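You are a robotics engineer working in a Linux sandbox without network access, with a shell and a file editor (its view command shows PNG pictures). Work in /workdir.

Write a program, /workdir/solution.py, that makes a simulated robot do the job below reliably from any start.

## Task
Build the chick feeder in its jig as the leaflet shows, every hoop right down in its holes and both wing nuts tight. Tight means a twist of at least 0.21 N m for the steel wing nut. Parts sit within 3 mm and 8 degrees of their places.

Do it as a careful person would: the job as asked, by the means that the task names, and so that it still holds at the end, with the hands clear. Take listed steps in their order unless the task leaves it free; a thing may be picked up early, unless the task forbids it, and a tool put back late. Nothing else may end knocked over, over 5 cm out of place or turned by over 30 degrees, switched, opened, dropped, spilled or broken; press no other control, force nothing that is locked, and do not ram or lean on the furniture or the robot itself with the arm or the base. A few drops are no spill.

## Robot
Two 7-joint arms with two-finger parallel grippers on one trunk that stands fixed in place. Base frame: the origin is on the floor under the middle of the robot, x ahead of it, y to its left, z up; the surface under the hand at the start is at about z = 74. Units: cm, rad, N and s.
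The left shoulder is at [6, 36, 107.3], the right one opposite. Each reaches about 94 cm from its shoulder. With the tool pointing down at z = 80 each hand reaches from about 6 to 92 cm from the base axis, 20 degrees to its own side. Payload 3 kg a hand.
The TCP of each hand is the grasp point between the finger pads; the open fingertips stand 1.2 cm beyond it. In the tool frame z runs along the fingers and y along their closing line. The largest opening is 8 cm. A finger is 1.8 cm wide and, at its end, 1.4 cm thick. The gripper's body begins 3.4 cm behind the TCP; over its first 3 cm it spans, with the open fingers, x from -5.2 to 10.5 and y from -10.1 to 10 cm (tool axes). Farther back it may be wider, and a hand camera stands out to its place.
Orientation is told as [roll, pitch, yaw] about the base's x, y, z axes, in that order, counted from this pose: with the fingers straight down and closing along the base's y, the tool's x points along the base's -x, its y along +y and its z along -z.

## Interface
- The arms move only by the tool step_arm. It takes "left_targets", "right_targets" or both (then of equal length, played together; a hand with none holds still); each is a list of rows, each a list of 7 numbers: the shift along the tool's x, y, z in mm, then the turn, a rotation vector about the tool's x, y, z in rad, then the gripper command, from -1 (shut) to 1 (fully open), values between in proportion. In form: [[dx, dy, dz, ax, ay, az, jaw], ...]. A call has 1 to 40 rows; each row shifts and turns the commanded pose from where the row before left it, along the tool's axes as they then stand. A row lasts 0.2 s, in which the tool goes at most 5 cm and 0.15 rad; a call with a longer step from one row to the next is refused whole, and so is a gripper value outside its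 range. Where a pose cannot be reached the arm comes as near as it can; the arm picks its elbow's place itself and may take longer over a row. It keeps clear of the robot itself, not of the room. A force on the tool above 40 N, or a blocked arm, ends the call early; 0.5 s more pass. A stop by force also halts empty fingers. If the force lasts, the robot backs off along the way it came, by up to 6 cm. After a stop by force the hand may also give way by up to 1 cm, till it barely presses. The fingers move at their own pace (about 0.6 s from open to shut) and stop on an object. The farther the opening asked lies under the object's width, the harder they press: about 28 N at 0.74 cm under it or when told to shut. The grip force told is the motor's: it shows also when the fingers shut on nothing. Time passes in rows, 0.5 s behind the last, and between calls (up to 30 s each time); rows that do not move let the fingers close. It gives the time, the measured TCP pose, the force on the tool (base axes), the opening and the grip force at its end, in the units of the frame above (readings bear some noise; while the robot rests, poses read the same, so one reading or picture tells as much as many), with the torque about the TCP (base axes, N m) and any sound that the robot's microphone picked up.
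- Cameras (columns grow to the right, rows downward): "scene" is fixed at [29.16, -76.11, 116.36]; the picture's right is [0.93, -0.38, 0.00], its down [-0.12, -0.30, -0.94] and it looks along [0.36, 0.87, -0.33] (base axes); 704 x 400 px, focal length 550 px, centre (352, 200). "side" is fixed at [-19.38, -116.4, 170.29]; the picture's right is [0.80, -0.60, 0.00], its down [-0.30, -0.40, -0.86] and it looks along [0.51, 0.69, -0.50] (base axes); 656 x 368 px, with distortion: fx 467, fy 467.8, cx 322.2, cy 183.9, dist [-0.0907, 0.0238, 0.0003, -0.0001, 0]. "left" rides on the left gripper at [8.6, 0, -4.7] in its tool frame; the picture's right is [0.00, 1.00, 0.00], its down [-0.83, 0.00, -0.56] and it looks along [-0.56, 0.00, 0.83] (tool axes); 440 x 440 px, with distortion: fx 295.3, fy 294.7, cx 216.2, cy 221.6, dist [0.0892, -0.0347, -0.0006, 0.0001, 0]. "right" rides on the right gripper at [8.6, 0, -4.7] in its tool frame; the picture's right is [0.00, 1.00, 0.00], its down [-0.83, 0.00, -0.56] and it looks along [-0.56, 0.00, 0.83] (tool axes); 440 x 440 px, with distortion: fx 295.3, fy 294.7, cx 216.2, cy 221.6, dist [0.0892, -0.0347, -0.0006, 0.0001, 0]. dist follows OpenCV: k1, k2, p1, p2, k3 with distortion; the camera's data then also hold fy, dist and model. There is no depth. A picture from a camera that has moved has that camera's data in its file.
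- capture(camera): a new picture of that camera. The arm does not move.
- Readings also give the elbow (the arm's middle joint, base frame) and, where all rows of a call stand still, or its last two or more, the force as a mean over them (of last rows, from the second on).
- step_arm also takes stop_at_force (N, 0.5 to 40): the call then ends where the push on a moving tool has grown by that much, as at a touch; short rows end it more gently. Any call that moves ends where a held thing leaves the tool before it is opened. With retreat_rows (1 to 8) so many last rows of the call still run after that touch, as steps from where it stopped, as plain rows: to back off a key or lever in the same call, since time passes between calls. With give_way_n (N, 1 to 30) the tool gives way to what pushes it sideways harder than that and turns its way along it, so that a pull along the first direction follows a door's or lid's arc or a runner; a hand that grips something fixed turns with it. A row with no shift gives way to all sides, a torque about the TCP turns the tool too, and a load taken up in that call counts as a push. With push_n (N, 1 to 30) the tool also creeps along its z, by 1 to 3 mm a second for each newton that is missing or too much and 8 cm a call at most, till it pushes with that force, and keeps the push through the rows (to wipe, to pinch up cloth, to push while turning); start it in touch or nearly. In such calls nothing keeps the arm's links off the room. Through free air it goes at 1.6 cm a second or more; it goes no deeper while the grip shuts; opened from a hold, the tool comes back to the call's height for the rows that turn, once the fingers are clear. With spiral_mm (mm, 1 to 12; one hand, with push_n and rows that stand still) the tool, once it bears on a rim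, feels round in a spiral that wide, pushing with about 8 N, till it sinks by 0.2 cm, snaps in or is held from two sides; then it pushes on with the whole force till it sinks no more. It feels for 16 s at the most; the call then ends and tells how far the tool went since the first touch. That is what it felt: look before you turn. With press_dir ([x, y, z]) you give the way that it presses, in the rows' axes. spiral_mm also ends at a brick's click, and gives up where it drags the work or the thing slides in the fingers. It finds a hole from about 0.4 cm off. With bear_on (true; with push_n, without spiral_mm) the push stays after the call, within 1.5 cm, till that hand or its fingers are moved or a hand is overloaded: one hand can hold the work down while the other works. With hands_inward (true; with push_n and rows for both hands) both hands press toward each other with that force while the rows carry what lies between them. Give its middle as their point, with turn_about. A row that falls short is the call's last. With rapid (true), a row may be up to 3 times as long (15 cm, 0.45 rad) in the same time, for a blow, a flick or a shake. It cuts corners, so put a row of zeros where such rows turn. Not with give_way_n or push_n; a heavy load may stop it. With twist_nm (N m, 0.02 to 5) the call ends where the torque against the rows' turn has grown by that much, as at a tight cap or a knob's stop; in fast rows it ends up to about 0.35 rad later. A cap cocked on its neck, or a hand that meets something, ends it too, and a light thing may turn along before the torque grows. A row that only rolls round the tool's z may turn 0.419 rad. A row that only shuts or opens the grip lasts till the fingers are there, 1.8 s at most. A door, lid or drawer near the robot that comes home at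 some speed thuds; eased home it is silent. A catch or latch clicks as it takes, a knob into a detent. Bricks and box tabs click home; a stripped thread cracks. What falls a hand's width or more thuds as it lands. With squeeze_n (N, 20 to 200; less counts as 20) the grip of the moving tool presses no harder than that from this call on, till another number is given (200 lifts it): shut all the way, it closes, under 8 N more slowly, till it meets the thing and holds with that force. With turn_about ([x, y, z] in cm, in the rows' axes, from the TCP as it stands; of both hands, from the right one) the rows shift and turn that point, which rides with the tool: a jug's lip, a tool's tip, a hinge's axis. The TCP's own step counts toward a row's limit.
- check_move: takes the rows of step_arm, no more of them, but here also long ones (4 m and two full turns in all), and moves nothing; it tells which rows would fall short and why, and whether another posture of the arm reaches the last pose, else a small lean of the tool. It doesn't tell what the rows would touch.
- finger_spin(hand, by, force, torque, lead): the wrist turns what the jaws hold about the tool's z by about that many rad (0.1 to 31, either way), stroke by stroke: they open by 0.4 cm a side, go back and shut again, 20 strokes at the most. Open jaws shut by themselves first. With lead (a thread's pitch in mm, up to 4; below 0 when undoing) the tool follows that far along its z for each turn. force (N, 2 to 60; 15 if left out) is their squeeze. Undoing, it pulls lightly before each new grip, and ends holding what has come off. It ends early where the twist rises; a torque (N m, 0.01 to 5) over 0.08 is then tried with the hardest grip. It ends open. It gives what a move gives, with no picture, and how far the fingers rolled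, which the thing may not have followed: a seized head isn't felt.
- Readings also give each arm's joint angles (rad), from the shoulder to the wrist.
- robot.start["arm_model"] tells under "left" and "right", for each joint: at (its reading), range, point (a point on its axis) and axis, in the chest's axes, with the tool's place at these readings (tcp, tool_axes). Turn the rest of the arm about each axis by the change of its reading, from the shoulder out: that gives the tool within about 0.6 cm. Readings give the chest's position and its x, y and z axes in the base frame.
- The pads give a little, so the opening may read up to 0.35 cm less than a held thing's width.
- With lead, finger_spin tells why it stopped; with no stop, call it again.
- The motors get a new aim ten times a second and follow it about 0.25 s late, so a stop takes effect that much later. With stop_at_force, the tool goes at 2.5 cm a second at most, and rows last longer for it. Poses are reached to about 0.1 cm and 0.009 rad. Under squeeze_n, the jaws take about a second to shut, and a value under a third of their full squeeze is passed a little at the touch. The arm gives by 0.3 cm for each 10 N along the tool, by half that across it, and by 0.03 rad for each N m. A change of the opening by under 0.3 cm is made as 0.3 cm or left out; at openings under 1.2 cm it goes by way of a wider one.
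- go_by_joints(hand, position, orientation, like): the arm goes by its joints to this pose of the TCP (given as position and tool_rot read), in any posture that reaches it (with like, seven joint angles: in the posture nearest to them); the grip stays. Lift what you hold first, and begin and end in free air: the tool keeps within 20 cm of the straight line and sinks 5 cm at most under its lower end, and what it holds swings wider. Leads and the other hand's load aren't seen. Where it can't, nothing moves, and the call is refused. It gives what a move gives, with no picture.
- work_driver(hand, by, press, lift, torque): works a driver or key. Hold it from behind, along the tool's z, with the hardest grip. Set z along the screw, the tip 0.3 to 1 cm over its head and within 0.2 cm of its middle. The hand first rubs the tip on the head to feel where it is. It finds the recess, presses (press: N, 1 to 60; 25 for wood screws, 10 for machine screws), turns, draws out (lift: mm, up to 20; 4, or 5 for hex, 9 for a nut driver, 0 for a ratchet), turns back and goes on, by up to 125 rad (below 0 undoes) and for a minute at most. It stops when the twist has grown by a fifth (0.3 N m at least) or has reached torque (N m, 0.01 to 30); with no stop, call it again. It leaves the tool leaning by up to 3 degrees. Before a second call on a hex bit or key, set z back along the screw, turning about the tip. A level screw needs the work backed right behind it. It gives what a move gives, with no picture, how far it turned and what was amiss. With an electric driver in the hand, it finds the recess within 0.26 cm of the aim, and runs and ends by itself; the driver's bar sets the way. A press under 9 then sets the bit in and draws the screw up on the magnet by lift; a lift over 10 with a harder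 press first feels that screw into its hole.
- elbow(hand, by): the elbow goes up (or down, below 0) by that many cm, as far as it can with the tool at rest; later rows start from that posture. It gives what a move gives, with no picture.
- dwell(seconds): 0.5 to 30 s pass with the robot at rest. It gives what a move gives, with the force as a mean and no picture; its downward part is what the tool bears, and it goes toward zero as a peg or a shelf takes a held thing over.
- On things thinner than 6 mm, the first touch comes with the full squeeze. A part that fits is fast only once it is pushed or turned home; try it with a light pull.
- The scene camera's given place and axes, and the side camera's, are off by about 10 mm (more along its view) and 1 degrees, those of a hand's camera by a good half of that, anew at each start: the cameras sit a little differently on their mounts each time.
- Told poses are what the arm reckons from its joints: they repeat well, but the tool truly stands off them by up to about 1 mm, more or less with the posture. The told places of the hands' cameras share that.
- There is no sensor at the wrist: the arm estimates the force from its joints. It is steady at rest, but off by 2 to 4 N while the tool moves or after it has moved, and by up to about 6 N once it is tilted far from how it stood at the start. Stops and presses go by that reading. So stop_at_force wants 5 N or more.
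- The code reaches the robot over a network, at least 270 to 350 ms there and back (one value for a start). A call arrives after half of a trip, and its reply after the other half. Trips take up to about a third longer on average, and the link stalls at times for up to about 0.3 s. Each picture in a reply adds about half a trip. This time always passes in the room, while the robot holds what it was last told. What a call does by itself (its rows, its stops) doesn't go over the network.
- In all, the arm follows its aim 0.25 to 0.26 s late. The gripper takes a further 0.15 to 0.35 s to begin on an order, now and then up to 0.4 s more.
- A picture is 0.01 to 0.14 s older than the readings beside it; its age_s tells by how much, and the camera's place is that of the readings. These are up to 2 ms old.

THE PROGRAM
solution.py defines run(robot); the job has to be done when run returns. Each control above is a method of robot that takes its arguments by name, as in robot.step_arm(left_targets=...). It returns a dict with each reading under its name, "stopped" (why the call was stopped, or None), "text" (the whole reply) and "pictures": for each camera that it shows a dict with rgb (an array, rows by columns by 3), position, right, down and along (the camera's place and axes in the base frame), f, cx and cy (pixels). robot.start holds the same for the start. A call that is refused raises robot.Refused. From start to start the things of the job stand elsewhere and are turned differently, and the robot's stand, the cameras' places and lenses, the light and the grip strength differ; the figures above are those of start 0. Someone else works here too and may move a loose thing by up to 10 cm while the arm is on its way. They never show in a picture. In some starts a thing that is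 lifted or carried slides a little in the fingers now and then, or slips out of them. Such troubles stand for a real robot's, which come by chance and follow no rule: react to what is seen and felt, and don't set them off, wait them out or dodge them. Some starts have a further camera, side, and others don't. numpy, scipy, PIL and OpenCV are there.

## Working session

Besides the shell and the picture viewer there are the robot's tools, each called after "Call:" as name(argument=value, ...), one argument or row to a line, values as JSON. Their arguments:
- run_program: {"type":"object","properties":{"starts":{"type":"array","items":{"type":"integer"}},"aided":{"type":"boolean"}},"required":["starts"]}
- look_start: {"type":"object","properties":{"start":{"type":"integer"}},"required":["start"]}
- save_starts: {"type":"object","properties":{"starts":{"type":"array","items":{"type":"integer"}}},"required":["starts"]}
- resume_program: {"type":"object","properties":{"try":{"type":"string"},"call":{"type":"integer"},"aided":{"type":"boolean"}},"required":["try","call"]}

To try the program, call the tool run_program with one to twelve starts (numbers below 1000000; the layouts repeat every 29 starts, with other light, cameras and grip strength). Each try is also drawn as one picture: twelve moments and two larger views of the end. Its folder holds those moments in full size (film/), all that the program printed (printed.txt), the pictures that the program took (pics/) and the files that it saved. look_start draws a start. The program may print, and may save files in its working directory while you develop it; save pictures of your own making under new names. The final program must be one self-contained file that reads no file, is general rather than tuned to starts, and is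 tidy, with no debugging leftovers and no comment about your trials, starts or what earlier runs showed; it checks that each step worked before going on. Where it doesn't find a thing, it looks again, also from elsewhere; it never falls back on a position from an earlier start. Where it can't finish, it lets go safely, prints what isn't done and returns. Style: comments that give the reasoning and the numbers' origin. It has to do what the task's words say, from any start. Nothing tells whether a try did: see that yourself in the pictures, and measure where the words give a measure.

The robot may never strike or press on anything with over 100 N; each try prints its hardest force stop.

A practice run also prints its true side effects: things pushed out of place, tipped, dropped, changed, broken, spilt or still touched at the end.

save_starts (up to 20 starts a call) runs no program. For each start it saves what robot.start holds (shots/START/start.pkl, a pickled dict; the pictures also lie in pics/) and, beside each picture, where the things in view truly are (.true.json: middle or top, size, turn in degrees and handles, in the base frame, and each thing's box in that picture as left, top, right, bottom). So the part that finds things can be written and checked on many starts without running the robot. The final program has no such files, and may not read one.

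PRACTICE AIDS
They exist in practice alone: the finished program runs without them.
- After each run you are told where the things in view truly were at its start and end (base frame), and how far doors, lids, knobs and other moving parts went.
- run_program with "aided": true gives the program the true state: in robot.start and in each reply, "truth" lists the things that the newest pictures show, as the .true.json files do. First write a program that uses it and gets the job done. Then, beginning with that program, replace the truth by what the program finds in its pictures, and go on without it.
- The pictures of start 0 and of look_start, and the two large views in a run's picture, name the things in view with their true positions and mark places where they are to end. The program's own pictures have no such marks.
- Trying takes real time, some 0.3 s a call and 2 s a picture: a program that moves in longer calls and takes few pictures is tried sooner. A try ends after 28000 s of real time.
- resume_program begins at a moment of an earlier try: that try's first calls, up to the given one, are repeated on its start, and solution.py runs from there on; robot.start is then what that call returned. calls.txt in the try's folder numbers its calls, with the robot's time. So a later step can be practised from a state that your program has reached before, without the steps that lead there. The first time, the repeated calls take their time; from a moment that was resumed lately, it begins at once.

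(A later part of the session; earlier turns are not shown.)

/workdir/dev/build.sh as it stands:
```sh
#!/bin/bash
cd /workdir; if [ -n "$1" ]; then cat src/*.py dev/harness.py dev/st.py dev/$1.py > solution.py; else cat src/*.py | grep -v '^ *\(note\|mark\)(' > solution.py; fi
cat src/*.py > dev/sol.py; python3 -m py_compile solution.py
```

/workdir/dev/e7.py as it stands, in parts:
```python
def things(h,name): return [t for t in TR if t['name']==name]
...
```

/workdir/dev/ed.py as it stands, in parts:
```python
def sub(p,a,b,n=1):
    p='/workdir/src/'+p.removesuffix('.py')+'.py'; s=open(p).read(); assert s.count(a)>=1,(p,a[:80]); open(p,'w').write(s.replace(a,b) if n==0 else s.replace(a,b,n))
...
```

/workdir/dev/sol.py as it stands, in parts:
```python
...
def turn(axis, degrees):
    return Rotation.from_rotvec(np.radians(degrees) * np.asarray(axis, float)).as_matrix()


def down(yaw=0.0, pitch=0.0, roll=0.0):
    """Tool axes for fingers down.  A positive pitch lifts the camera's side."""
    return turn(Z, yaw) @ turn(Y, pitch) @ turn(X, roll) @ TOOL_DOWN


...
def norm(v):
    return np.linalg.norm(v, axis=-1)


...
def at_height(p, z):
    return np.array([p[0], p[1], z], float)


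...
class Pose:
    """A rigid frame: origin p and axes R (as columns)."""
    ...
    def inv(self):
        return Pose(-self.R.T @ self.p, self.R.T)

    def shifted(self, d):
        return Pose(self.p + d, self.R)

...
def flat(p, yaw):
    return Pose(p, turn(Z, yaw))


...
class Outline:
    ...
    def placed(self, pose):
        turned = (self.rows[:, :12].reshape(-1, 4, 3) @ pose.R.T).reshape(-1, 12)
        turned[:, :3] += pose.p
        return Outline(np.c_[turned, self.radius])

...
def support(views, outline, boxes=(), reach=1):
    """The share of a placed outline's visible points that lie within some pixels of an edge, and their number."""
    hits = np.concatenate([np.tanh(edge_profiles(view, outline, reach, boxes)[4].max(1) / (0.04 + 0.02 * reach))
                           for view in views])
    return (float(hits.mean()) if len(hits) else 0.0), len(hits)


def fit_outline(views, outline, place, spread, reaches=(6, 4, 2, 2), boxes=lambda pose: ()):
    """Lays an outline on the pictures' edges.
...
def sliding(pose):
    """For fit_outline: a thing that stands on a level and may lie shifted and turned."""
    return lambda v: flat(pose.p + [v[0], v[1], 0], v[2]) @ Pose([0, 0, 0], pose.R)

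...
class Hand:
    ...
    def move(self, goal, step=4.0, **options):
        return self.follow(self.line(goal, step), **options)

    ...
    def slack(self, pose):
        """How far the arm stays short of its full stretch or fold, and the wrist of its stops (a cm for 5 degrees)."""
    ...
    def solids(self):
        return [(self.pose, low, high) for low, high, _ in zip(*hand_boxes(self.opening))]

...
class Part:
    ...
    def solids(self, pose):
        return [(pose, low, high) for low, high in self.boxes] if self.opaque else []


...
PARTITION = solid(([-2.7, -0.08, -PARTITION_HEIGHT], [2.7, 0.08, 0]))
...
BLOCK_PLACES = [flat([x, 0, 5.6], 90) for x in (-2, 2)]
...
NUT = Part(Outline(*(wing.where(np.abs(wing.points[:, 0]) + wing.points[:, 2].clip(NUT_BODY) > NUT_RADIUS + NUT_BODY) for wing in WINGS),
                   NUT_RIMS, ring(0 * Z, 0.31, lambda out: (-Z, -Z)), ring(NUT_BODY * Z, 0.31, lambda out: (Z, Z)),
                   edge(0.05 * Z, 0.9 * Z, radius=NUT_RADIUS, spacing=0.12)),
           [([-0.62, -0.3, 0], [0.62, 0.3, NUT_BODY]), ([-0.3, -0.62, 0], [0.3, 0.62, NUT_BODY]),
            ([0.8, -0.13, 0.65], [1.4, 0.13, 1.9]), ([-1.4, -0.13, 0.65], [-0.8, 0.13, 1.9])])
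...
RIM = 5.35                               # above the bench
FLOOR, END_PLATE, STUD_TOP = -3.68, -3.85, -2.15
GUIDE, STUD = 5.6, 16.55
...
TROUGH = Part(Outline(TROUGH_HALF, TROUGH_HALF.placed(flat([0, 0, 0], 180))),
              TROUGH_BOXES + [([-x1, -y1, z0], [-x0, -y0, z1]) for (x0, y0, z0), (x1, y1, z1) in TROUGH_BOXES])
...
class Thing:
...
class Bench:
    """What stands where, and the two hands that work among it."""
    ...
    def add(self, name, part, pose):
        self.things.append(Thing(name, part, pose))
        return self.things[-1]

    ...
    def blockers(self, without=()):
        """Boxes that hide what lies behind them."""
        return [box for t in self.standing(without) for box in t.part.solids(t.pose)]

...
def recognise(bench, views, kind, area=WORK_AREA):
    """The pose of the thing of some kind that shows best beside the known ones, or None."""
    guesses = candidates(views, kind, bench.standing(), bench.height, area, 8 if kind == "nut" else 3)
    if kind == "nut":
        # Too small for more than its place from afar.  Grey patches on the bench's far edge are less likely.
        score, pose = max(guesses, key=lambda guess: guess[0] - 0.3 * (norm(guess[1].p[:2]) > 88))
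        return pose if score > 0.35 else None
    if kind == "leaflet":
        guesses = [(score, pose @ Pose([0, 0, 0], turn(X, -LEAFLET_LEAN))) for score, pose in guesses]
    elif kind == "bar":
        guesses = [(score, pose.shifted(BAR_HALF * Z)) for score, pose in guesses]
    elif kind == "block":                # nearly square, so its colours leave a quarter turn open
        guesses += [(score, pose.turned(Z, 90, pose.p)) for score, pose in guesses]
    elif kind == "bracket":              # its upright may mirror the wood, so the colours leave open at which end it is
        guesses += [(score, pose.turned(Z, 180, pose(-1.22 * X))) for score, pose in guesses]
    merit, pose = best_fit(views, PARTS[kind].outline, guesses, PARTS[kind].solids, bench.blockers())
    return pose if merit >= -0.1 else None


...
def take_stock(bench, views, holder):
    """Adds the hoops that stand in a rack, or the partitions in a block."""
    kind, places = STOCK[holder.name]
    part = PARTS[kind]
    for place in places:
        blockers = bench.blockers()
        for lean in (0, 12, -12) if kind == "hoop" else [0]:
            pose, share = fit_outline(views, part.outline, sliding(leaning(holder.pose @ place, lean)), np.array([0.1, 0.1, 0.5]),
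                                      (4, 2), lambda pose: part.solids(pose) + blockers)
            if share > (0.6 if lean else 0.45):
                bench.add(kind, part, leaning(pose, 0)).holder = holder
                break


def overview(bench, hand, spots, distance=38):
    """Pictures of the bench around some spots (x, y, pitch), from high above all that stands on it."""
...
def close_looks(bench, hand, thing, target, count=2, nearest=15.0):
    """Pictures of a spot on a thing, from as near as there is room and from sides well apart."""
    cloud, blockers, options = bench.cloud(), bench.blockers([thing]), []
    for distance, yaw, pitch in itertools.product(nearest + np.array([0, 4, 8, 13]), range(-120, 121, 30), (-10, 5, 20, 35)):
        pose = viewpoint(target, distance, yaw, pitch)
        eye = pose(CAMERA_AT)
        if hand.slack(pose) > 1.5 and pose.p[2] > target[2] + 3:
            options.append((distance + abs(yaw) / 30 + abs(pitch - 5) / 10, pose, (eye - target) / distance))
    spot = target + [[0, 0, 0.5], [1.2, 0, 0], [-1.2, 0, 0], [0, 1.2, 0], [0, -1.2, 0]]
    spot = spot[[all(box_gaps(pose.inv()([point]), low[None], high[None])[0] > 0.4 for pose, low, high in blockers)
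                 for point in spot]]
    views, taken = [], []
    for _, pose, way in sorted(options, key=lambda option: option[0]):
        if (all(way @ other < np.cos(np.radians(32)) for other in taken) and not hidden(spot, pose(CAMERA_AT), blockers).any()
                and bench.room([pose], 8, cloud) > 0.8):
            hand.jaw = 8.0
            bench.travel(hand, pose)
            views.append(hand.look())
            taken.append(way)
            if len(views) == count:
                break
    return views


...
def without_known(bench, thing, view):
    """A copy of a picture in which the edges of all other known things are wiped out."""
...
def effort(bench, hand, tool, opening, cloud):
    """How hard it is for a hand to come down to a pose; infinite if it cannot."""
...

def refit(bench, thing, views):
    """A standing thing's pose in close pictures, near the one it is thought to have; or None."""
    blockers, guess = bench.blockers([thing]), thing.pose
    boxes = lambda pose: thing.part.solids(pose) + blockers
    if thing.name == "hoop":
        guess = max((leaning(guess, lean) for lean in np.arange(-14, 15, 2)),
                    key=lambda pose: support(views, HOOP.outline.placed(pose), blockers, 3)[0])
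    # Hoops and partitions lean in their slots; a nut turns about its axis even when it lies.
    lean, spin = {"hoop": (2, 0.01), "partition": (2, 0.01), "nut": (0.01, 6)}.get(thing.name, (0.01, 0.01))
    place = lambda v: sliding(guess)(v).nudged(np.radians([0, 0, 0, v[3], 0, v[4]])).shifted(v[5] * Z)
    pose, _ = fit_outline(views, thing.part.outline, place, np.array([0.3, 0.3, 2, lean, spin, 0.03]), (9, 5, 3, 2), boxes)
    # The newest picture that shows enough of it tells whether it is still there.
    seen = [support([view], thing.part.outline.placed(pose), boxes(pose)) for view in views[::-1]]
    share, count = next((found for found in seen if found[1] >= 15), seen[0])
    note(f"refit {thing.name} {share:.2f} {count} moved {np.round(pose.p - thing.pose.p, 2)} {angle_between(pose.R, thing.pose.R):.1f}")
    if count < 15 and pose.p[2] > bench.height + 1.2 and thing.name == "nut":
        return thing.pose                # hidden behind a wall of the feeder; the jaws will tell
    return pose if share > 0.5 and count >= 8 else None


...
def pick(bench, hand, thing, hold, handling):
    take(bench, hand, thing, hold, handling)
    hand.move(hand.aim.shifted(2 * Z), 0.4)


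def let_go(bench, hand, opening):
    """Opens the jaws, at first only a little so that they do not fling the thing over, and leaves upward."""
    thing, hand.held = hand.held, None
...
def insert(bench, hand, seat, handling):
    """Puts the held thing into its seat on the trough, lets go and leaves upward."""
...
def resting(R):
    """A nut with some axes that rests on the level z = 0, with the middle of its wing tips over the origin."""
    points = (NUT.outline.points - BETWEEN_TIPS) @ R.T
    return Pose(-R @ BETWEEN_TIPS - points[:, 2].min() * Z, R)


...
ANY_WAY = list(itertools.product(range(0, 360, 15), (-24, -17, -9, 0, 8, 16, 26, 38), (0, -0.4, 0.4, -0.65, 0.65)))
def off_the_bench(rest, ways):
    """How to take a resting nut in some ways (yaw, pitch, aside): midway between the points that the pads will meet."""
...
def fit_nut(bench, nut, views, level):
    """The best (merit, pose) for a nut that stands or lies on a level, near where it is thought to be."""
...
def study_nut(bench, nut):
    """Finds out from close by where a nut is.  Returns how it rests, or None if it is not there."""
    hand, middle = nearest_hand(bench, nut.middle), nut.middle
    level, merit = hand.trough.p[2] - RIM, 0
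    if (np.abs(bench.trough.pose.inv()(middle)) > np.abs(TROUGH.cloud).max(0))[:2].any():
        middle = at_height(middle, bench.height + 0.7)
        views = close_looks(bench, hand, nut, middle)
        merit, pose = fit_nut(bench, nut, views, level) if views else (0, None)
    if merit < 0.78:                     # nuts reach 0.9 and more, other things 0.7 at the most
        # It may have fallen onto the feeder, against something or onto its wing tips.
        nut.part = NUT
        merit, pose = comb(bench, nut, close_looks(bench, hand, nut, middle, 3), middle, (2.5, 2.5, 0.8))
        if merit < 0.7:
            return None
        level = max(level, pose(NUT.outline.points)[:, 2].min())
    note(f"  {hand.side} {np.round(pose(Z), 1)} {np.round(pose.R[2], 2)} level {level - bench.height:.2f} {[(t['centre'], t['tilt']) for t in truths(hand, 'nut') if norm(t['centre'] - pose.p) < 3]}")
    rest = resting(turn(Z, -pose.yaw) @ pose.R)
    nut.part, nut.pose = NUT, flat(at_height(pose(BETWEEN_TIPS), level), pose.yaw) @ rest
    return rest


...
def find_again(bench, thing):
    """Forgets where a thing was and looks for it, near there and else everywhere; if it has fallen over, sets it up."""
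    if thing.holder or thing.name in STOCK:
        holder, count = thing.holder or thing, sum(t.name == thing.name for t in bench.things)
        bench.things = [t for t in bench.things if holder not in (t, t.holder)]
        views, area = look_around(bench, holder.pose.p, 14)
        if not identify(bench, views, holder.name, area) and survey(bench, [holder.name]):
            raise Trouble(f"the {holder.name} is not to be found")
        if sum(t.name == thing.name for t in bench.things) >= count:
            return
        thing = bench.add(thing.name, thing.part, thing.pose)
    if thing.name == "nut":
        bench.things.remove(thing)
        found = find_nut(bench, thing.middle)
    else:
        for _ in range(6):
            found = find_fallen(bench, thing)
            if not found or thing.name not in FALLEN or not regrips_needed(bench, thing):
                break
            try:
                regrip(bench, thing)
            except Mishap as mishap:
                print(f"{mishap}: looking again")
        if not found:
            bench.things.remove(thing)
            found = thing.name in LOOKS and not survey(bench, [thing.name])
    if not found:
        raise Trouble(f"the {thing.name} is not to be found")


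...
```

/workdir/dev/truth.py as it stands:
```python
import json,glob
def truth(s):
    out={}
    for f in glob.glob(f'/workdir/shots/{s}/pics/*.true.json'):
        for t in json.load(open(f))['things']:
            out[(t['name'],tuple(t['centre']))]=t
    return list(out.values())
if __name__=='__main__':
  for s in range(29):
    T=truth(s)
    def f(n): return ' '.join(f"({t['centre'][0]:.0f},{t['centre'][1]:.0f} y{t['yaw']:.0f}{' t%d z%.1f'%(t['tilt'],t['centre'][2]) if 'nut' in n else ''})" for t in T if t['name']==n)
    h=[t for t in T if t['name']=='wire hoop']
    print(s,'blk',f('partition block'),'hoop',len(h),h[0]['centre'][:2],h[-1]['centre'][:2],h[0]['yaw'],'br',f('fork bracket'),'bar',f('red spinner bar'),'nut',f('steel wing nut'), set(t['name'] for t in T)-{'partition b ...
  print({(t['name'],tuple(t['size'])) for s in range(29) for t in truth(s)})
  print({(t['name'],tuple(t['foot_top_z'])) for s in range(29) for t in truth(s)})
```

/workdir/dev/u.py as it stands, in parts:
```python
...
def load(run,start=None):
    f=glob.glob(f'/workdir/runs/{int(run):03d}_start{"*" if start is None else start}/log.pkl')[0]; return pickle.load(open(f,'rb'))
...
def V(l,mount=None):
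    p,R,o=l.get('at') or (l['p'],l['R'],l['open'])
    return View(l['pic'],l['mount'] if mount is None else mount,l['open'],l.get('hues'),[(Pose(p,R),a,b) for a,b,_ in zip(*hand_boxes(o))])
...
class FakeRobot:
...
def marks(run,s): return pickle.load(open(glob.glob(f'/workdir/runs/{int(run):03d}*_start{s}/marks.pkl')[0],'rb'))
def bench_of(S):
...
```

```bash
cd /workdir; cat dev/harness.py; cat dev/t14.py; cat src/25_edges.py | sed -n 60,144p
```

```text
# ---- dev harness
import pickle, time
np.set_printoptions(suppress=True,precision=3,linewidth=200)
LOG=[]; TAG=['']
_look=Hand.look
def _logged(s,at=None):
    r=s.robot.capture(camera=s.side); pic=r['pictures'][s.side]
    import sys
    LOG.append(dict(tag=TAG[0] or sys._getframe(1).f_code.co_name,side=s.side,pic=pic,p=s.pose.p,R=s.pose.R,q=s.joints,open=s.opening,truth=r.get('truth'),mount=s.mount.copy(),hues=s.hues,aim=(s.aim.p,s.aim.R),hold=s.held and (s.held.name,s.hold.p,s.hold.R),t=s.reply['time_s'],trough=None if s.trough is None else (s.trough.p,s.trough.R)))
    s.truth=r.get('truth')
    LOG[-1]['at']=at and (at.pose.p,at.pose.R,at.opening)
    return View(pic,s.mount,s.opening,s.hues,(at or s).solids())
Hand.look=_logged
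def show(s,tag=''):
    print(tag,s.side[0],'t%.0f'%s.reply['time_s'],s.pose.p,np.round(np.degrees(s.reply[s.side+'_tool_rot']),1),'F',s.force,'M',s.moment,'op',s.opening,(s.reply['stopped'] or '')[:90])
def dump(): pickle.dump(LOG,open('log.pkl','wb'))
job=run
def run(robot):
    try: main(robot)
    finally: dump()

NOTES=[]; NOW=[0]; TRACE=[]
_read=Hand.read
def _rd(s,reply):
    _read(s,reply); NOW[0]=reply['time_s']
    import sys
    f=sys._getframe(2); who=[]
    while f and len(who)<4: who.append(f.f_code.co_name); f=f.f_back
    TRACE.append('%6.1f %s %s %s o%.2f F%s M%s %s'%(NOW[0],s.side[0],s.pose.p,np.round(np.degrees(reply[s.side+'_tool_rot']),1),s.opening,s.force,s.moment,'<'.join(who)))
    if reply.get('stopped'): note('STOP '+reply['stopped'][:110]+' %s F%s'%(s.pose.p,s.force))
Hand.read=_rd
def note(t): NOTES.append('%4.0f #%d %s'%(NOW[0],len(LOG)-1,t))
_dump=dump
def dump():
    _dump(); open('notes.txt','w').write('\n'.join(NOTES)+'\n'); open('trace.txt','w').write('\n'.join(TRACE)+'\n')

# ---- checkpoints for resume_program
MARKS=[]
def _pp(P): return None if P is None else (P.p.tolist(),P.R.tolist())
def _pq(P): return None if P is None else Pose(*P)
def _pname(part): return next(k for k,v in globals().items() if v is part)
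def mark(B,label):
    T=B.things; ix=lambda t: None if t is None or t not in T else T.index(t)
    MARKS.append(dict(label=label,t=NOW[0],height=B.height,things=[(t.name,_pname(t.part),_pp(t.pose),ix(t.holder),_pp(t.seat),getattr(t,'tight',False)) for t in T],
      hands=[dict(mount=h.mount.tolist(),trough=_pp(h.trough),hues=None if h.hues is None else [x.tolist() for x in h.hues],aim=_pp(h.aim),jaw=h.jaw,held=ix(h.held),hold=_pp(h.hold)) for h in B.hands]))
def restore(robot,S):
    B=Bench(robot); B.height=S['height']
    for n,p,P,_,seat,tight in S['things']: t=B.add(n,globals()[p],_pq(P)); t.seat=_pq(seat); t.tight=tight
    for t,row in zip(B.things,S['things']): t.holder=None if row[3] is None else B.things[row[3]]
    B.trough=next(t for t in B.things if t.name=='trough')
    for h,d in zip(B.hands,S['hands']):
        h.mount=np.array(d['mount']); h.trough=_pq(d['trough']); h.hues=[np.array(x) for x in d['hues']]; h.aim=_pq(d['aim']); h.jaw=d['jaw']
        h.held=None if d['held'] is None else B.things[d['held']]; h.hold=_pq(d['hold'])
    return B
_dump2=dump
def dump():
    _dump2(); pickle.dump(MARKS,open('marks.pkl','wb'))
def truths(h,name): return [t for t in (h.truth or []) if name in t['name']]
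from u import *
import time
# comb() on ordinary nut studies and on the upside-down one
N=[]; sol.note=lambda t:N.append(t)
for run,s in ((39,156),(39,148),(38,142),(39,150)):
    L=load(run,s); M=[m for m in marks(run,s) if m['things']]
    idx=[i for i in range(len(L)-1) if L[i]['tag']==L[i+1]['tag']=='close_looks' and L[i-1]['tag']!='close_looks']
    for i in idx[:4]:
        B=bench_of([m for m in M if m['t']<L[i]['t']][-1]); vs=[V(L[i]),V(L[i+1])]
        T=[q for q in L[i]['truth'] if 'nut' in q['name']]
        if not T: continue
        q=min(T,key=lambda q:norm(vs[0].project(np.array(q['centre']))-220)); c=np.array(q['centre'])
        B.things=[t for t in B.things if t.name not in('nut','blemish')]; t=Thing('nut',NUT,Pose(c))
        t0=time.time(); m,p=comb(B,t,vs,at_height(c+[.7,-.5,0],75.2),(3,3,.8))
        print(s,i,q['tilt'],'m %.2f'%m,p(Z)-c,'tilt %.0f'%np.degrees(np.arccos(p.R[2,2])),'low %.2f'%(p(NUT.outline.points)[:,2].min()-B.height),'%.1fs'%(time.time()-t0),N[-1][:80],flush=True)

def edge_profiles(view, outline, reach, boxes=(), anywhere=False):
    """Edge strength across a placed outline's visible points, in half pixels up to a reach.

    Returns the points' indices, their pixels, the normals there, the offsets and the strengths.
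    """
    points, along, to_eye = outline.points, outline.rows[:, 3:6], view.cam.p - outline.points
    facing = np.maximum((outline.rows[:, 6:9] * to_eye).sum(1), (outline.rows[:, 9:12] * to_eye).sum(1))
    pixels = view.project(points)
    tangent = view.project(points + 0.02 * along) - pixels
    scale = view.K[0, 0] / np.maximum(-to_eye @ view.cam.R[:, 2], 1)
    # An edge that runs toward the camera is only a spot in the picture.
    good = (facing >= 0) & (norm(tangent) > 0.004 * scale) & view.shows(pixels, fingers=not anywhere)
    surface = points + to_eye * (outline.radius / norm(to_eye))[:, None] * 1.5
    good[good] = ~hidden(surface[good], view.cam.p, [] if anywhere else [*boxes, *view.hands])
    index = np.flatnonzero(good)
    offsets = np.arange(-2 * reach, 2 * reach + 1) / 2
    if not len(index):
        return index, pixels[index], pixels[index], offsets, np.zeros((0, len(offsets)))
    pixels, tangent = pixels[index], tangent[index] / norm(tangent[index])[:, None]
    normal = tangent[:, ::-1] * [1, -1]
    across = np.cross(along[index], to_eye[index])
    across *= (outline.radius[index] / norm(across))[:, None]
    width = np.abs(((view.project(points[index] + across) - pixels) * normal).sum(1))

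    def strength(shift):
        uv = (pixels[:, None] + (offsets + shift[:, None])[..., None] * normal[:, None]).astype(np.float32)
        gx, gy = (cv2.remap(g, uv[..., 0], uv[..., 1], cv2.INTER_LINEAR) for g in view.gradients)
        return np.maximum(norm(gx * normal[:, None, :1] + gy * normal[:, None, 1:])
                          - 0.7 * norm(gx * tangent[:, None, :1] + gy * tangent[:, None, 1:]), 0)

    strengths = np.sqrt(strength(-width) * strength(width)) if width.any() else strength(width)
    return index, pixels, normal, offsets, strengths


def match_edges(view, outline, reach, boxes=(), anywhere=False):
    """For a placed outline's points: indices, the nearest clear edge's pixel, normal, and weight."""
    index, pixels, normal, offsets, strengths = edge_profiles(view, outline, reach, boxes, anywhere)
    left, middle, right = strengths[:, :-2], strengths[:, 1:-1], strengths[:, 2:]
    # Saturated, so that a highlight does not outweigh the true edge beside it.
    merit = np.tanh(middle / 0.12) * np.exp(-(offsets[1:-1] / reach) ** 2) * ((middle >= left) & (middle > right))
    rows, best = np.arange(len(index)), merit.argmax(1)
    a, b, c = left[rows, best], middle[rows, best], right[rows, best]
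    shift = offsets[1:-1][best] + 0.25 * (a - c) / np.minimum(a - 2 * b + c, -1e-9)
    weight = np.where((merit[rows, best] > 0) & (b > 0.015), np.tanh(b / 0.06), 0)
    return index, pixels + np.clip(shift, -reach, reach)[:, None] * normal, normal, weight


def support(views, outline, boxes=(), reach=1):
    """The share of a placed outline's visible points that lie within some pixels of an edge, and their number."""
    hits = np.concatenate([np.tanh(edge_profiles(view, outline, reach, boxes)[4].max(1) / (0.04 + 0.02 * reach))
                           for view in views])
    return (float(hits.mean()) if len(hits) else 0.0), len(hits)


def fit_outline(views, outline, place, spread, reaches=(6, 4, 2, 2), boxes=lambda pose: ()):
    """Lays an outline on the pictures' edges.

    place(v) is the pose for the free values v, which start at zero; spread tells how
    far each may well be off.  Returns the pose and the support that it finds.
    """
    v = np.zeros(len(spread))
    for reach in reaches:
        pose = place(v)
        matches = [match_edges(view, outline.placed(pose), reach, boxes(pose)) for view in views]

        def errors(v):
            points = place(v)(outline.points)
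            return np.concatenate([((view.project(points[index]) - pixels) * normal).sum(1) * np.sqrt(weight)
                                   for view, (index, pixels, normal, weight) in zip(views, matches)])

        for _ in range(4):
            error = errors(v)
            slopes = np.column_stack([(errors(v + 1e-3 * step) - error) / 1e-3 for step in np.diag(spread)])
            trust = 1 / (1 + (error / (0.25 * reach)) ** 2)
            v = v - spread * np.linalg.solve((slopes.T * trust) @ slopes + np.eye(len(v)),
                                             (slopes.T * trust) @ error + v / spread)
    pose = place(v)
    return pose, support(views, outline.placed(pose), boxes(pose))[0]


def sliding(pose):
    """For fit_outline: a thing that stands on a level and may lie shifted and turned."""
    return lambda v: flat(pose.p + [v[0], v[1], 0], v[2]) @ Pose([0, 0, 0], pose.R)
```

```bash
cd /workdir/dev; ./build.sh e20 >/dev/null; cat > t18.py <<'E'
from u import *
import time
N=[]; sol.note=lambda t:N.append(t)
M=marks(40,8); S=[m for m in M if m['t']<2480][-1]; B=bench_of(S)
B.things=[t for t in B.things if t.name!='nut']; B.left.held=B.right.held=None
print([(t.name,t.seat is not None) for t in B.things if t.name in('bracket','bar')], B.trough.pose.p, B.trough.pose.yaw)
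rng=np.random.default_rng(0); T=B.trough.pose
for i in range(40):
    rest=[STANDING,LYING,*ASKEW][rng.integers(5)]; k=rng.choice([-1,1])
    while 1:
        x,y=rng.uniform(13,19),rng.uniform(-4.9,4.9); lev=END_PLATE+0.2*(abs(y)<2.5)
        P=flat([k*x,y,lev],rng.uniform(0,360))@rest; c=P(NUT.outline.points)
        if np.abs(c[:,0]).max()<19.05 and np.abs(c[:,0]).min()>12.5 and np.abs(c[:,1]).max()<5.05 and norm(c[:,:2]-[k*STUD,0]).min()>0.32: break
    nut=B.add('nut',NUT,T@P); t0=time.time()
    rest=resting(turn(Z,-nut.pose.yaw)@nut.pose.R); H=off_the_bench(rest,ANY_WAY)
    cloud=B.cloud(); E=[(c+effort(B,h,nut.pose@hold.inv(),H.opening,cloud),w) for h in B.hands for (c,hold),w in zip(H.grips,ANY_WAY) if w[2]==0 or True]
    e=min(E,key=lambda e:e[0]); print(np.round([k*x,y],1),'tilt %.0f yaw %.0f'%(np.degrees(np.arccos(P.R[2,2])),P.yaw),'%.1f'%e[0],e[1],sum(x[0]<99 for x in E),'%.0fs'%(time.time()-t0),flush=True)
    B.things.remove(nut)
    if i>23: break
E
timeout 550 python t18.py
```

```text
[('bar', False), ('bracket', True), ('bracket', True)] [64.048 -2.096 79.304] 90.17220740956714
[16.2 -1.9] tilt 117 yaw 175 10.4 (315, -24, 0.4) 7 18s
[14.9  0.9] tilt 90 yaw 122 12.6 (60, -24, -0.65) 1 23s
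[-15.   -3.4] tilt 90 yaw 162 inf (0, -24, 0) 0 13s
[14.8  1.7] tilt 117 yaw 72 inf (0, -24, 0) 0 22s
[14.4  3. ] tilt 90 yaw -28 inf (0, -24, 0) 0 22s
[-16.4  -2.4] tilt 117 yaw 87 14.6 (315, -24, 0.65) 1 13s
[16.4 -2.1] tilt 90 yaw 149 10.0 (60, -24, -0.4) 2 21s
[17.7 -1.9] tilt 90 yaw 97 10.9 (60, -17, 0.65) 2 17s
[17.   2.1] tilt 90 yaw 60 13.6 (165, -24, 0.65) 4 18s
[-14.2   0.3] tilt 90 yaw -172 inf (0, -24, 0) 0 18s
[-14.9  -3.1] tilt 90 yaw -118 inf (0, -24, 0) 0 14s
[-16.5   1. ] tilt 90 yaw -14 5.6 (0, -24, 0) 30 14s
[-16.    2.4] tilt 0 yaw 64 9.8 (270, -24, -0.4) 23 14s
[-15.4   3.7] tilt 90 yaw 170 inf (0, -24, 0) 0 15s
[17.  -1.8] tilt 90 yaw -104 8.1 (255, -24, 0.4) 7 17s
[-16.    2.8] tilt 0 yaw 33 inf (0, -24, 0) 0 14s
[14.2  3. ] tilt nan yaw 176 inf (0, -24, 0) 0 22s
[15.9  3.1] tilt 90 yaw -143 inf (0, -24, 0) 0 18s
[15.3 -1.7] tilt 90 yaw -2 8.1 (180, -24, -0.4) 10 17s
[13.5  2. ] tilt 90 yaw -76 inf (0, -24, 0) 0 21s
[14.9  2.9] tilt 117 yaw 81 inf (0, -24, 0) 0 22s
[-16.    2.5] tilt 90 yaw -31 10.3 (255, 38, 0.4) 2 14s
[-18.2   2. ] tilt 0 yaw 106 7.5 (180, -24, -0.4) 32 12s
[15.5  0.8] tilt 90 yaw 44 9.6 (135, -24, -0.4) 8 20s
[17.1  3.2] tilt 90 yaw -37 inf (0, -24, 0) 0 18s/workdir/dev/t18.py:17: RuntimeWarning: invalid value encountered in arccos
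  e=min(E,key=lambda e:e[0]); print(np.round([k*x,y],1),'tilt %.0f yaw %.0f'%(np.degrees(np.arccos(P.R[2,2])),P.yaw),'%.1f'%e[0],e[1],sum(x[0]<99 for x in E),'%.0fs'%(time.time()-t0),flush=True)
```

```bash
cd /workdir/dev; cat > t18.py <<'E'
from u import *
import time
N=[]; sol.note=lambda t:N.append(t)
M=marks(40,8); S=[m for m in M if m['t']<2480][-1]; B=bench_of(S)
B.things=[t for t in B.things if t.name!='nut']; B.left.held=B.right.held=None
rng=np.random.default_rng(0); T=B.trough.pose
W=list(itertools.product(range(0, 360, 15), (-30,-24, -17, 38,48,56), (0, -0.4, 0.4, -0.65, 0.65)))
for i in range(40):
    rest=[STANDING,LYING,*ASKEW][rng.integers(5)]; k=rng.choice([-1,1])
    while 1:
        x,y=rng.uniform(13,19),rng.uniform(-4.9,4.9); lev=END_PLATE+0.2*(abs(y)<2.5)
        P=flat([k*x,y,lev],rng.uniform(0,360))@rest; c=P(NUT.outline.points)
        if np.abs(c[:,0]).max()<19.05 and np.abs(c[:,0]).min()>12.5 and np.abs(c[:,1]).max()<5.05 and norm(c[:,:2]-[k*STUD,0]).min()>0.32: break
    nut=B.add('nut',NUT,T@P); t0=time.time()
    rest=resting(turn(Z,-nut.pose.yaw)@nut.pose.R); H=off_the_bench(rest,W)
    cloud=B.cloud(); cloud=cloud[norm(cloud-nut.middle)<30]; h=B.left if k>0 else B.right; out=[]
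    pts=NUT.outline.points
    for mode in (0,1):
        E=[]
        for (c,hold),w in zip(H.grips,W):
            op=4.2 if mode==0 else 2*np.abs(hold(pts)[:,1]).max()+0.7
            E.append((c+effort(B,h,nut.pose@hold.inv(),op,cloud),w,round(op,1)))
        e=min(E,key=lambda e:e[0]); out+=['%.1f'%e[0],e[1],float(e[2]),sum(x[0]<99 for x in E).item()]
    print(np.round([k*x,y],1),'tilt %.0f yaw %.0f'%(np.degrees(np.arccos(P.R[2,2].clip(-1,1))),P.yaw),*out,flush=True)
    B.things.remove(nut)
    if i>23: break
E
timeout 570 python t18.py
```

```text
[16.2 -1.9] tilt 117 yaw 175 10.4 (315, -24, 0.4) 4.2 14 8.3 (330, -24, 0) 3.4 42
[14.9  0.9] tilt 90 yaw 122 9.0 (60, -30, -0.4) 4.2 9 9.0 (60, -30, -0.4) 3.6 9
[-15.   -3.4] tilt 90 yaw 162 inf (0, -30, 0) 4.2 0 inf (0, -30, 0) 2.7 0
[14.8  1.7] tilt 117 yaw 72 10.9 (90, -30, -0.4) 4.2 4 8.9 (105, -30, -0.4) 3.7 13
[14.4  3. ] tilt 90 yaw -28 inf (0, -30, 0) 4.2 0 inf (0, -30, 0) 2.7 0
[-16.4  -2.4] tilt 117 yaw 87 13.4 (315, -30, 0.65) 4.2 3 8.4 (240, -24, -0.4) 3.6 18
[16.4 -2.1] tilt 90 yaw 149 9.5 (60, -30, -0.4) 4.2 6 6.0 (0, -24, 0) 2.7 35
[17.7 -1.9] tilt 90 yaw 97 10.9 (60, -17, 0.65) 4.2 8 8.7 (75, -17, 0.4) 3.6 33
[17.   2.1] tilt 90 yaw 60 11.3 (150, -30, 0.4) 4.2 6 6.4 (150, -24, 0) 3.4 34
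[-14.2   0.3] tilt 90 yaw -172 inf (0, -30, 0) 4.2 0 inf (0, -30, 0) 2.7 0
[-14.9  -3.1] tilt 90 yaw -118 inf (0, -30, 0) 4.2 0 inf (0, -30, 0) 2.7 0
[-16.5   1. ] tilt 90 yaw -14 5.4 (0, -30, 0) 4.2 74 4.9 (0, -24, 0) 2.7 85
[-16.    2.4] tilt 0 yaw 64 8.0 (255, -30, 0) 4.2 59 8.0 (255, -30, 0) 3.7 74
[-15.4   3.7] tilt 90 yaw 170 inf (0, -30, 0) 4.2 0 inf (0, -30, 0) 2.7 0
[17.  -1.8] tilt 90 yaw -104 8.0 (255, -30, 0.4) 4.2 20 5.5 (270, -17, 0) 3.7 76
[-16.    2.8] tilt 0 yaw 33 9.9 (270, -30, 0) 4.2 3 7.4 (180, 38, 0.4) 2.1 41
[14.2  3. ] tilt 0 yaw 176 inf (0, -30, 0) 4.2 0 inf (0, -30, 0) 2.1 0
[15.9  3.1] tilt 90 yaw -143 inf (0, -30, 0) 4.2 0 10.8 (15, -24, 0) 3.1 2
[15.3 -1.7] tilt 90 yaw -2 6.4 (180, -30, 0) 4.2 30 6.6 (180, -30, -0.4) 2.7 30
[13.5  2. ] tilt 90 yaw -76 inf (0, -30, 0) 4.2 0 inf (0, -30, 0) 2.7 0
[14.9  2.9] tilt 117 yaw 81 inf (0, -30, 0) 4.2 0 inf (0, -30, 0) 2.8 0
[-16.    2.5] tilt 90 yaw -31 10.3 (255, 38, 0.4) 4.2 5 8.3 (330, -24, 0) 3.4 19
[-18.2   2. ] tilt 0 yaw 106 7.5 (180, -24, -0.4) 4.2 58 8.9 (255, -24, 0.4) 3.7 57
[15.5  0.8] tilt 90 yaw 44 7.5 (135, -30, 0) 4.2 35 7.5 (135, -30, 0) 3.5 39
[17.1  3.2] tilt 90 yaw -37 inf (0, -30, 0) 4.2 0 inf (0, -30, 0) 2.7 0
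```

```bash
cd /workdir; ls runs | cut -d_ -f1 | uniq -c | tail -22 | tr '\n' ' '; echo; for r in 029 030 031 032 033 034 036 037 038 039; do echo -n "$r: "; cat runs/${r}_start*/printed.txt 2>/dev/null | grep "looking again" | sed 's/: looking again//' | sort | uniq -c | tr '\n' ';' | sed 's/  */ /g'; echo; done
```

```text
      8 019       4 020       4 021       4 022       4 023       1 024       4 025      12 026       1 027       1 028       1 029      12 030      12 031       1 032       1 033       1 034      12 035      12 036       8 037      12 038      12 039       6 040 
029: 
030: 
031: 
032:  1 the hoop leaned against its neighbour;
033: 
034:  1 the bar was not under the fingers;
036:  2 the nut could not be reached without touching something; 5 the nut is not on its stud; 26 the nut is not where it seemed to be; 2 the nut slipped out of the jaws; 1 the nut was not between the jaws; 1 the nut would not go into its place;
037:  2 the bracket slipped out of the jaws; 1 the nut is not where it seemed to be; 3 the nut is out of the hand's reach; 1 the nut slipped out of the jaws;
038:  2 the bar slipped out of the jaws; 1 the bar would not go into its place; 1 the hoop would not go into its place; 1 the nut is not where it was; 6 the nut slipped out of the jaws; 1 the nut was not between the jaws; 1 the partition is not where it was; 1 the partition slipped out of the jaws;
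039:  2 the nut is not where it seemed to be; 2 the nut is not where it was; 4 the nut slipped out of the jaws;
```

```bash
cd /workdir/dev; cat > t19.py <<'E'
from u import *
N=[]; sol.note=lambda t:N.append(t)
for run,s in ((40,1),(40,4),(40,8),(40,13),(40,3),(38,143),(38,137),(38,138),(38,139)):
  try: L=load(run,s); M=[m for m in marks(run,s) if m['things']]
  except Exception: continue
  done=0
  for k,m in enumerate(M):
    if not m['label'].startswith('mishap') or m['things'][int(m['label'][7:])][0]!='partition' or done>1: continue
    idx=[i for i,l in enumerate(L) if l['t']>m['t'] and l['tag']=='overview'][:4]
    vs=[V(L[i]) for i in idx]; B=bench_of(m); blk=next(t for t in B.things if t.name=='block')
    if norm(vs[0].cam.p[:2]-blk.pose.p[:2])>30: continue
    done+=1
    B.things=[t for t in B.things if t.name!='partition' or t.seat is not None]
    T=[q for i in idx for q in L[i]['truth'] if 'partition' in q['name'] and 'block' not in q['name']]
    out=[]
    for place in BLOCK_PLACES:
        t=Thing('partition',PARTITION,blk.pose@place); bl=B.blockers()
        pose,share=fit_outline(vs,PARTITION.outline,sliding(t.pose),np.array([.1,.1,.5]),(4,2),lambda p:PARTITION.solids(p)+bl)
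        there=any(norm(np.array(q['centre'])-t.middle)<1 for q in T)
        each=[round(support([v],PARTITION.outline.placed(pose),PARTITION.solids(pose)+bl)[0],2) for v in vs]
        w=[without_known(B,t,v) for v in vs]
        out.append((there,round(share,2),each,round(support(w,PARTITION.outline.placed(pose),PARTITION.solids(pose)+bl)[0],2)))
    print(run,s,idx[0],out,flush=True)
E
timeout 570 python t19.py
```

```text
40 1 79 [(True, 0.88, [0.87, 0.88, 0.9, 0.88], 0.78), (False, 0.47, [0.15, 0.66, 0.7, 0.42], 0.33)]
40 1 86 [(True, 0.89, [0.89, 0.88, 0.9, 0.89], 0.78), (False, 0.5, [0.19, 0.76, 0.71, 0.4], 0.35)]
40 4 132 [(True, 0.9, [1.0, 0.9, 0.82, 0.91], 0.76), (False, 0.29, [0.21, 0.13, 0.19, 0.59], 0.25)]
40 4 152 [(False, 0.54, [0.81, 0.33, 0.37, 0.7], 0.39), (False, 0.31, [0.24, 0.13, 0.15, 0.69], 0.28)]
40 8 82 [(False, 0.4, [0.18, 0.53, 0.74, 0.13], 0.36), (True, 0.9, [0.85, 1.0, 0.95, 0.84], 0.65)]
40 8 102 [(False, 0.34, [0.2, 0.86, 0.25, 0.2], 0.27), (False, 0.38, [0.66, 0.34, 0.28, 0.28], 0.15)]
40 13 268 [(True, 0.89, [0.81, 0.9, 0.96, 0.89], 0.73), (False, 0.47, [0.15, 0.51, 0.72, 0.46], 0.3)]
40 13 383 [(False, 0.27, [0.15, 0.22, 0.56, 0.12], 0.23), (False, 0.47, [0.16, 0.5, 0.72, 0.46], 0.29)]
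40 3 94 [(False, 0.22, [0.2, 0.22, 0.33, 0.11], 0.18), (True, 0.87, [0.79, 0.96, 0.94, 0.8], 0.71)]
```

```bash
cd /workdir/dev; cat > p1.py <<'E'
from ed import *
sub('55_search','''            if share > (0.6 if lean else 0.45):''','''            if share > (0.45 if kind == "hoop" and not lean else 0.62):   # the block's own edges lend an empty slot up to 0.55''')
sub('55_search','''            if len(views) == count:
                break
    return views
''','''            if len(views) == count:
                break
    return views or overview(bench, hand, [(*target[:2], 22)], 30)
''')
sub('55_search','''    if kind == "nut":
        # Too small for more than its place from afar.  Grey patches on the bench's far edge are less likely.
        score, pose = max(guesses, key=lambda guess: guess[0] - 0.3 * (norm(guess[1].p[:2]) > 88))
        return pose if score > 0.35 else None''','''    if kind == "nut":
        # Too small for more than its place from afar.  Grey patches at the bench's far edge are out of reach anyway.
        return next((pose for score, pose in guesses if score > 0.35
                     and max(hand.slack(Pose(pose.p + Z, down(0, 20))) for hand in bench.hands) > -3), None)''')
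sub('60_handle','''    if count < 15 and pose.p[2] > bench.height + 1.2 and thing.name == "nut":
        return thing.pose                # hidden behind a wall of the feeder; the jaws will tell
''','''    if thing.name == "nut" and on_feeder(bench, pose.p) and (share < 0.65 or count < 15):
        return thing.pose                # steel on steel, or behind a wall; the jaws will tell
''')
sub('60_handle','''def refit(bench, thing, views):''','''def on_feeder(bench, place):
    return (np.abs(bench.trough.pose.inv()(place)) < np.abs(TROUGH.cloud).max(0))[:2].all()


def refit(bench, thing, views):''')
sub('60_handle','''    hand.move(hand.aim.shifted(2 * Z), 0.4)


def let_go''','''    hand.move(hand.aim.shifted(2 * Z), 0.4)
    thing.holder = None


def let_go''')
sub('70_nuts','''    level, merit = hand.trough.p[2] - RIM, 0
    if (np.abs(bench.trough.pose.inv()(middle)) > np.abs(TROUGH.cloud).max(0))[:2].any():
        middle = at_height(middle, bench.height + 0.7)
        views = close_looks(bench, hand, nut, middle)
        merit, pose = fit_nut(bench, nut, views, level) if views else (0, None)
''','''    level, merit = hand.trough.p[2] - RIM, 0
    if not on_feeder(bench, middle):
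        middle = at_height(middle, bench.height + 0.7)
        merit, pose = fit_nut(bench, nut, close_looks(bench, hand, nut, middle), level)
''')
sub('70_nuts','''        if merit < 0.7:
            return None''','''        if merit < (0.6 if on_feeder(bench, pose.p) else 0.7):   # there its edges are fainter, and nothing mimics them beyond 0.52
            return None''')
E
python p1.py; cat ed.py; python - <<'E'
import sys; sys.path.insert(0,'/workdir/dev')
from truth import truth
import numpy as np
for s in range(29):
    T=truth(s); T=T if isinstance(T,list) else list(T.values())
    print(s,[np.round(t['centre'][:2]).tolist() for t in T if 'nut' in t['name']],end=' | ')
E
```

```text
def sub(p,a,b,n=1):
    p='/workdir/src/'+p.removesuffix('.py')+'.py'; s=open(p).read(); assert s.count(a)>=1,(p,a[:80]); open(p,'w').write(s.replace(a,b) if n==0 else s.replace(a,b,n))
def between(p,a,b,new):
    p='/workdir/src/'+p.removesuffix('.py')+'.py'; s=open(p).read(); i=s.index(a); j=s.index(b,i+1) if b else len(s); open(p,'w').write(s[:i]+new+s[j:])
0 [[72.0, -2.0], [72.0, -14.0]] | 1 [[67.0, -12.0], [71.0, -22.0]] | 2 [[68.0, -8.0], [72.0, -16.0]] | 3 [[72.0, -19.0], [82.0, -27.0]] | 4 [[71.0, 2.0], [70.0, -22.0]] | 5 [[72.0, -23.0], [73.0, -16.0]] | 6 [[70.0, -15.0], [73.0, -24.0]] | 7 [[71.0, -12.0], [79.0, -9.0]] | 8 [[73.0, 0.0], [78.0, -27.0]] | 9 [[72.0, -16.0], [72.0, -27.0]] | 10 [[78.0, -6.0], [76.0, -14.0]] | 11 [[72.0, -14.0], [71.0, -36.0]] | 12 [[68.0, -19.0], [73.0, -18.0]] | 13 [[70.0, -12.0], [62.0, -26.0]] | 14 [[83.0, -1.0], [72.0, -14.0]] | 15 [[69.0, 3.0], [70.0, -13.0]] | 16 [[68.0, -16.0], [70.0, -21.0]] | 17 [[75.0, -15.0], [70.0, -32.0]] | 18 [[67.0, -10.0], [72.0, -4.0]] | 19 [[68.0, -6.0], [72.0, -15.0]] | 20 [[73.0, -17.0], [72.0, -5.0]] | 21 [[72.0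, -17.0], [74.0, -28.0]] | 22 [[68.0, -23.0], [75.0, -27.0]] | 23 [[69.0, -25.0], [74.0, -20.0]] | 24 [[74.0, -14.0], [70.0, -25.0]] | 25 [[75.0, -16.0], [65.0, -32.0]] | 26 [[69.0, -0.0], [71.0, -9.0]] | 27 [[78.0, -25.0], [74.0, -30.0]] | 28 [[79.0, -5.0], [78.0, -16.0]] | 
```

```bash
cd /workdir/dev; ./build.sh e20 >/dev/null; python - <<'E'
from u import *
B=Bench(FakeRobot())
for p in ([83,-1],[88,0],[90,0],[93,0],[97,-20],[97,-36],[92,-36],[30,0],[28,-10],[30,-40]):
    print(p,[round(max(h.slack(Pose([*p,75],down(0,k))) for h in B.hands),1) for k in (-24,0,20,38)])
E
```

```text
[83, -1] [np.float64(1.3), np.float64(-4.7), np.float64(-11.5), np.float64(-18.1)]
[88, 0] [np.float64(-3.5), np.float64(-9.6), np.float64(-16.5), np.float64(-23.1)]
[90, 0] [np.float64(-5.3), np.float64(-11.5), np.float64(-18.3), np.float64(-24.9)]
[93, 0] [np.float64(-7.9), np.float64(-14.2), np.float64(-21.1), np.float64(-27.7)]
[97, -20] [np.float64(-5.8), np.float64(-12.5), np.float64(-19.8), np.float64(-26.8)]
[97, -36] [np.float64(-4.4), np.float64(-11.1), np.float64(-18.5), np.float64(-25.6)]
[92, -36] [np.float64(0.5), np.float64(-6.1), np.float64(-13.5), np.float64(-20.7)]
[30, 0] [np.float64(4.0), np.float64(8.4), 11.7, 11.7]
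[28, -10] [np.float64(6.6), np.float64(6.3), np.float64(10.5), 13.0]
[30, -40] [np.float64(-6.4), np.float64(-2.1), np.float64(3.8), np.float64(10.6)]
```

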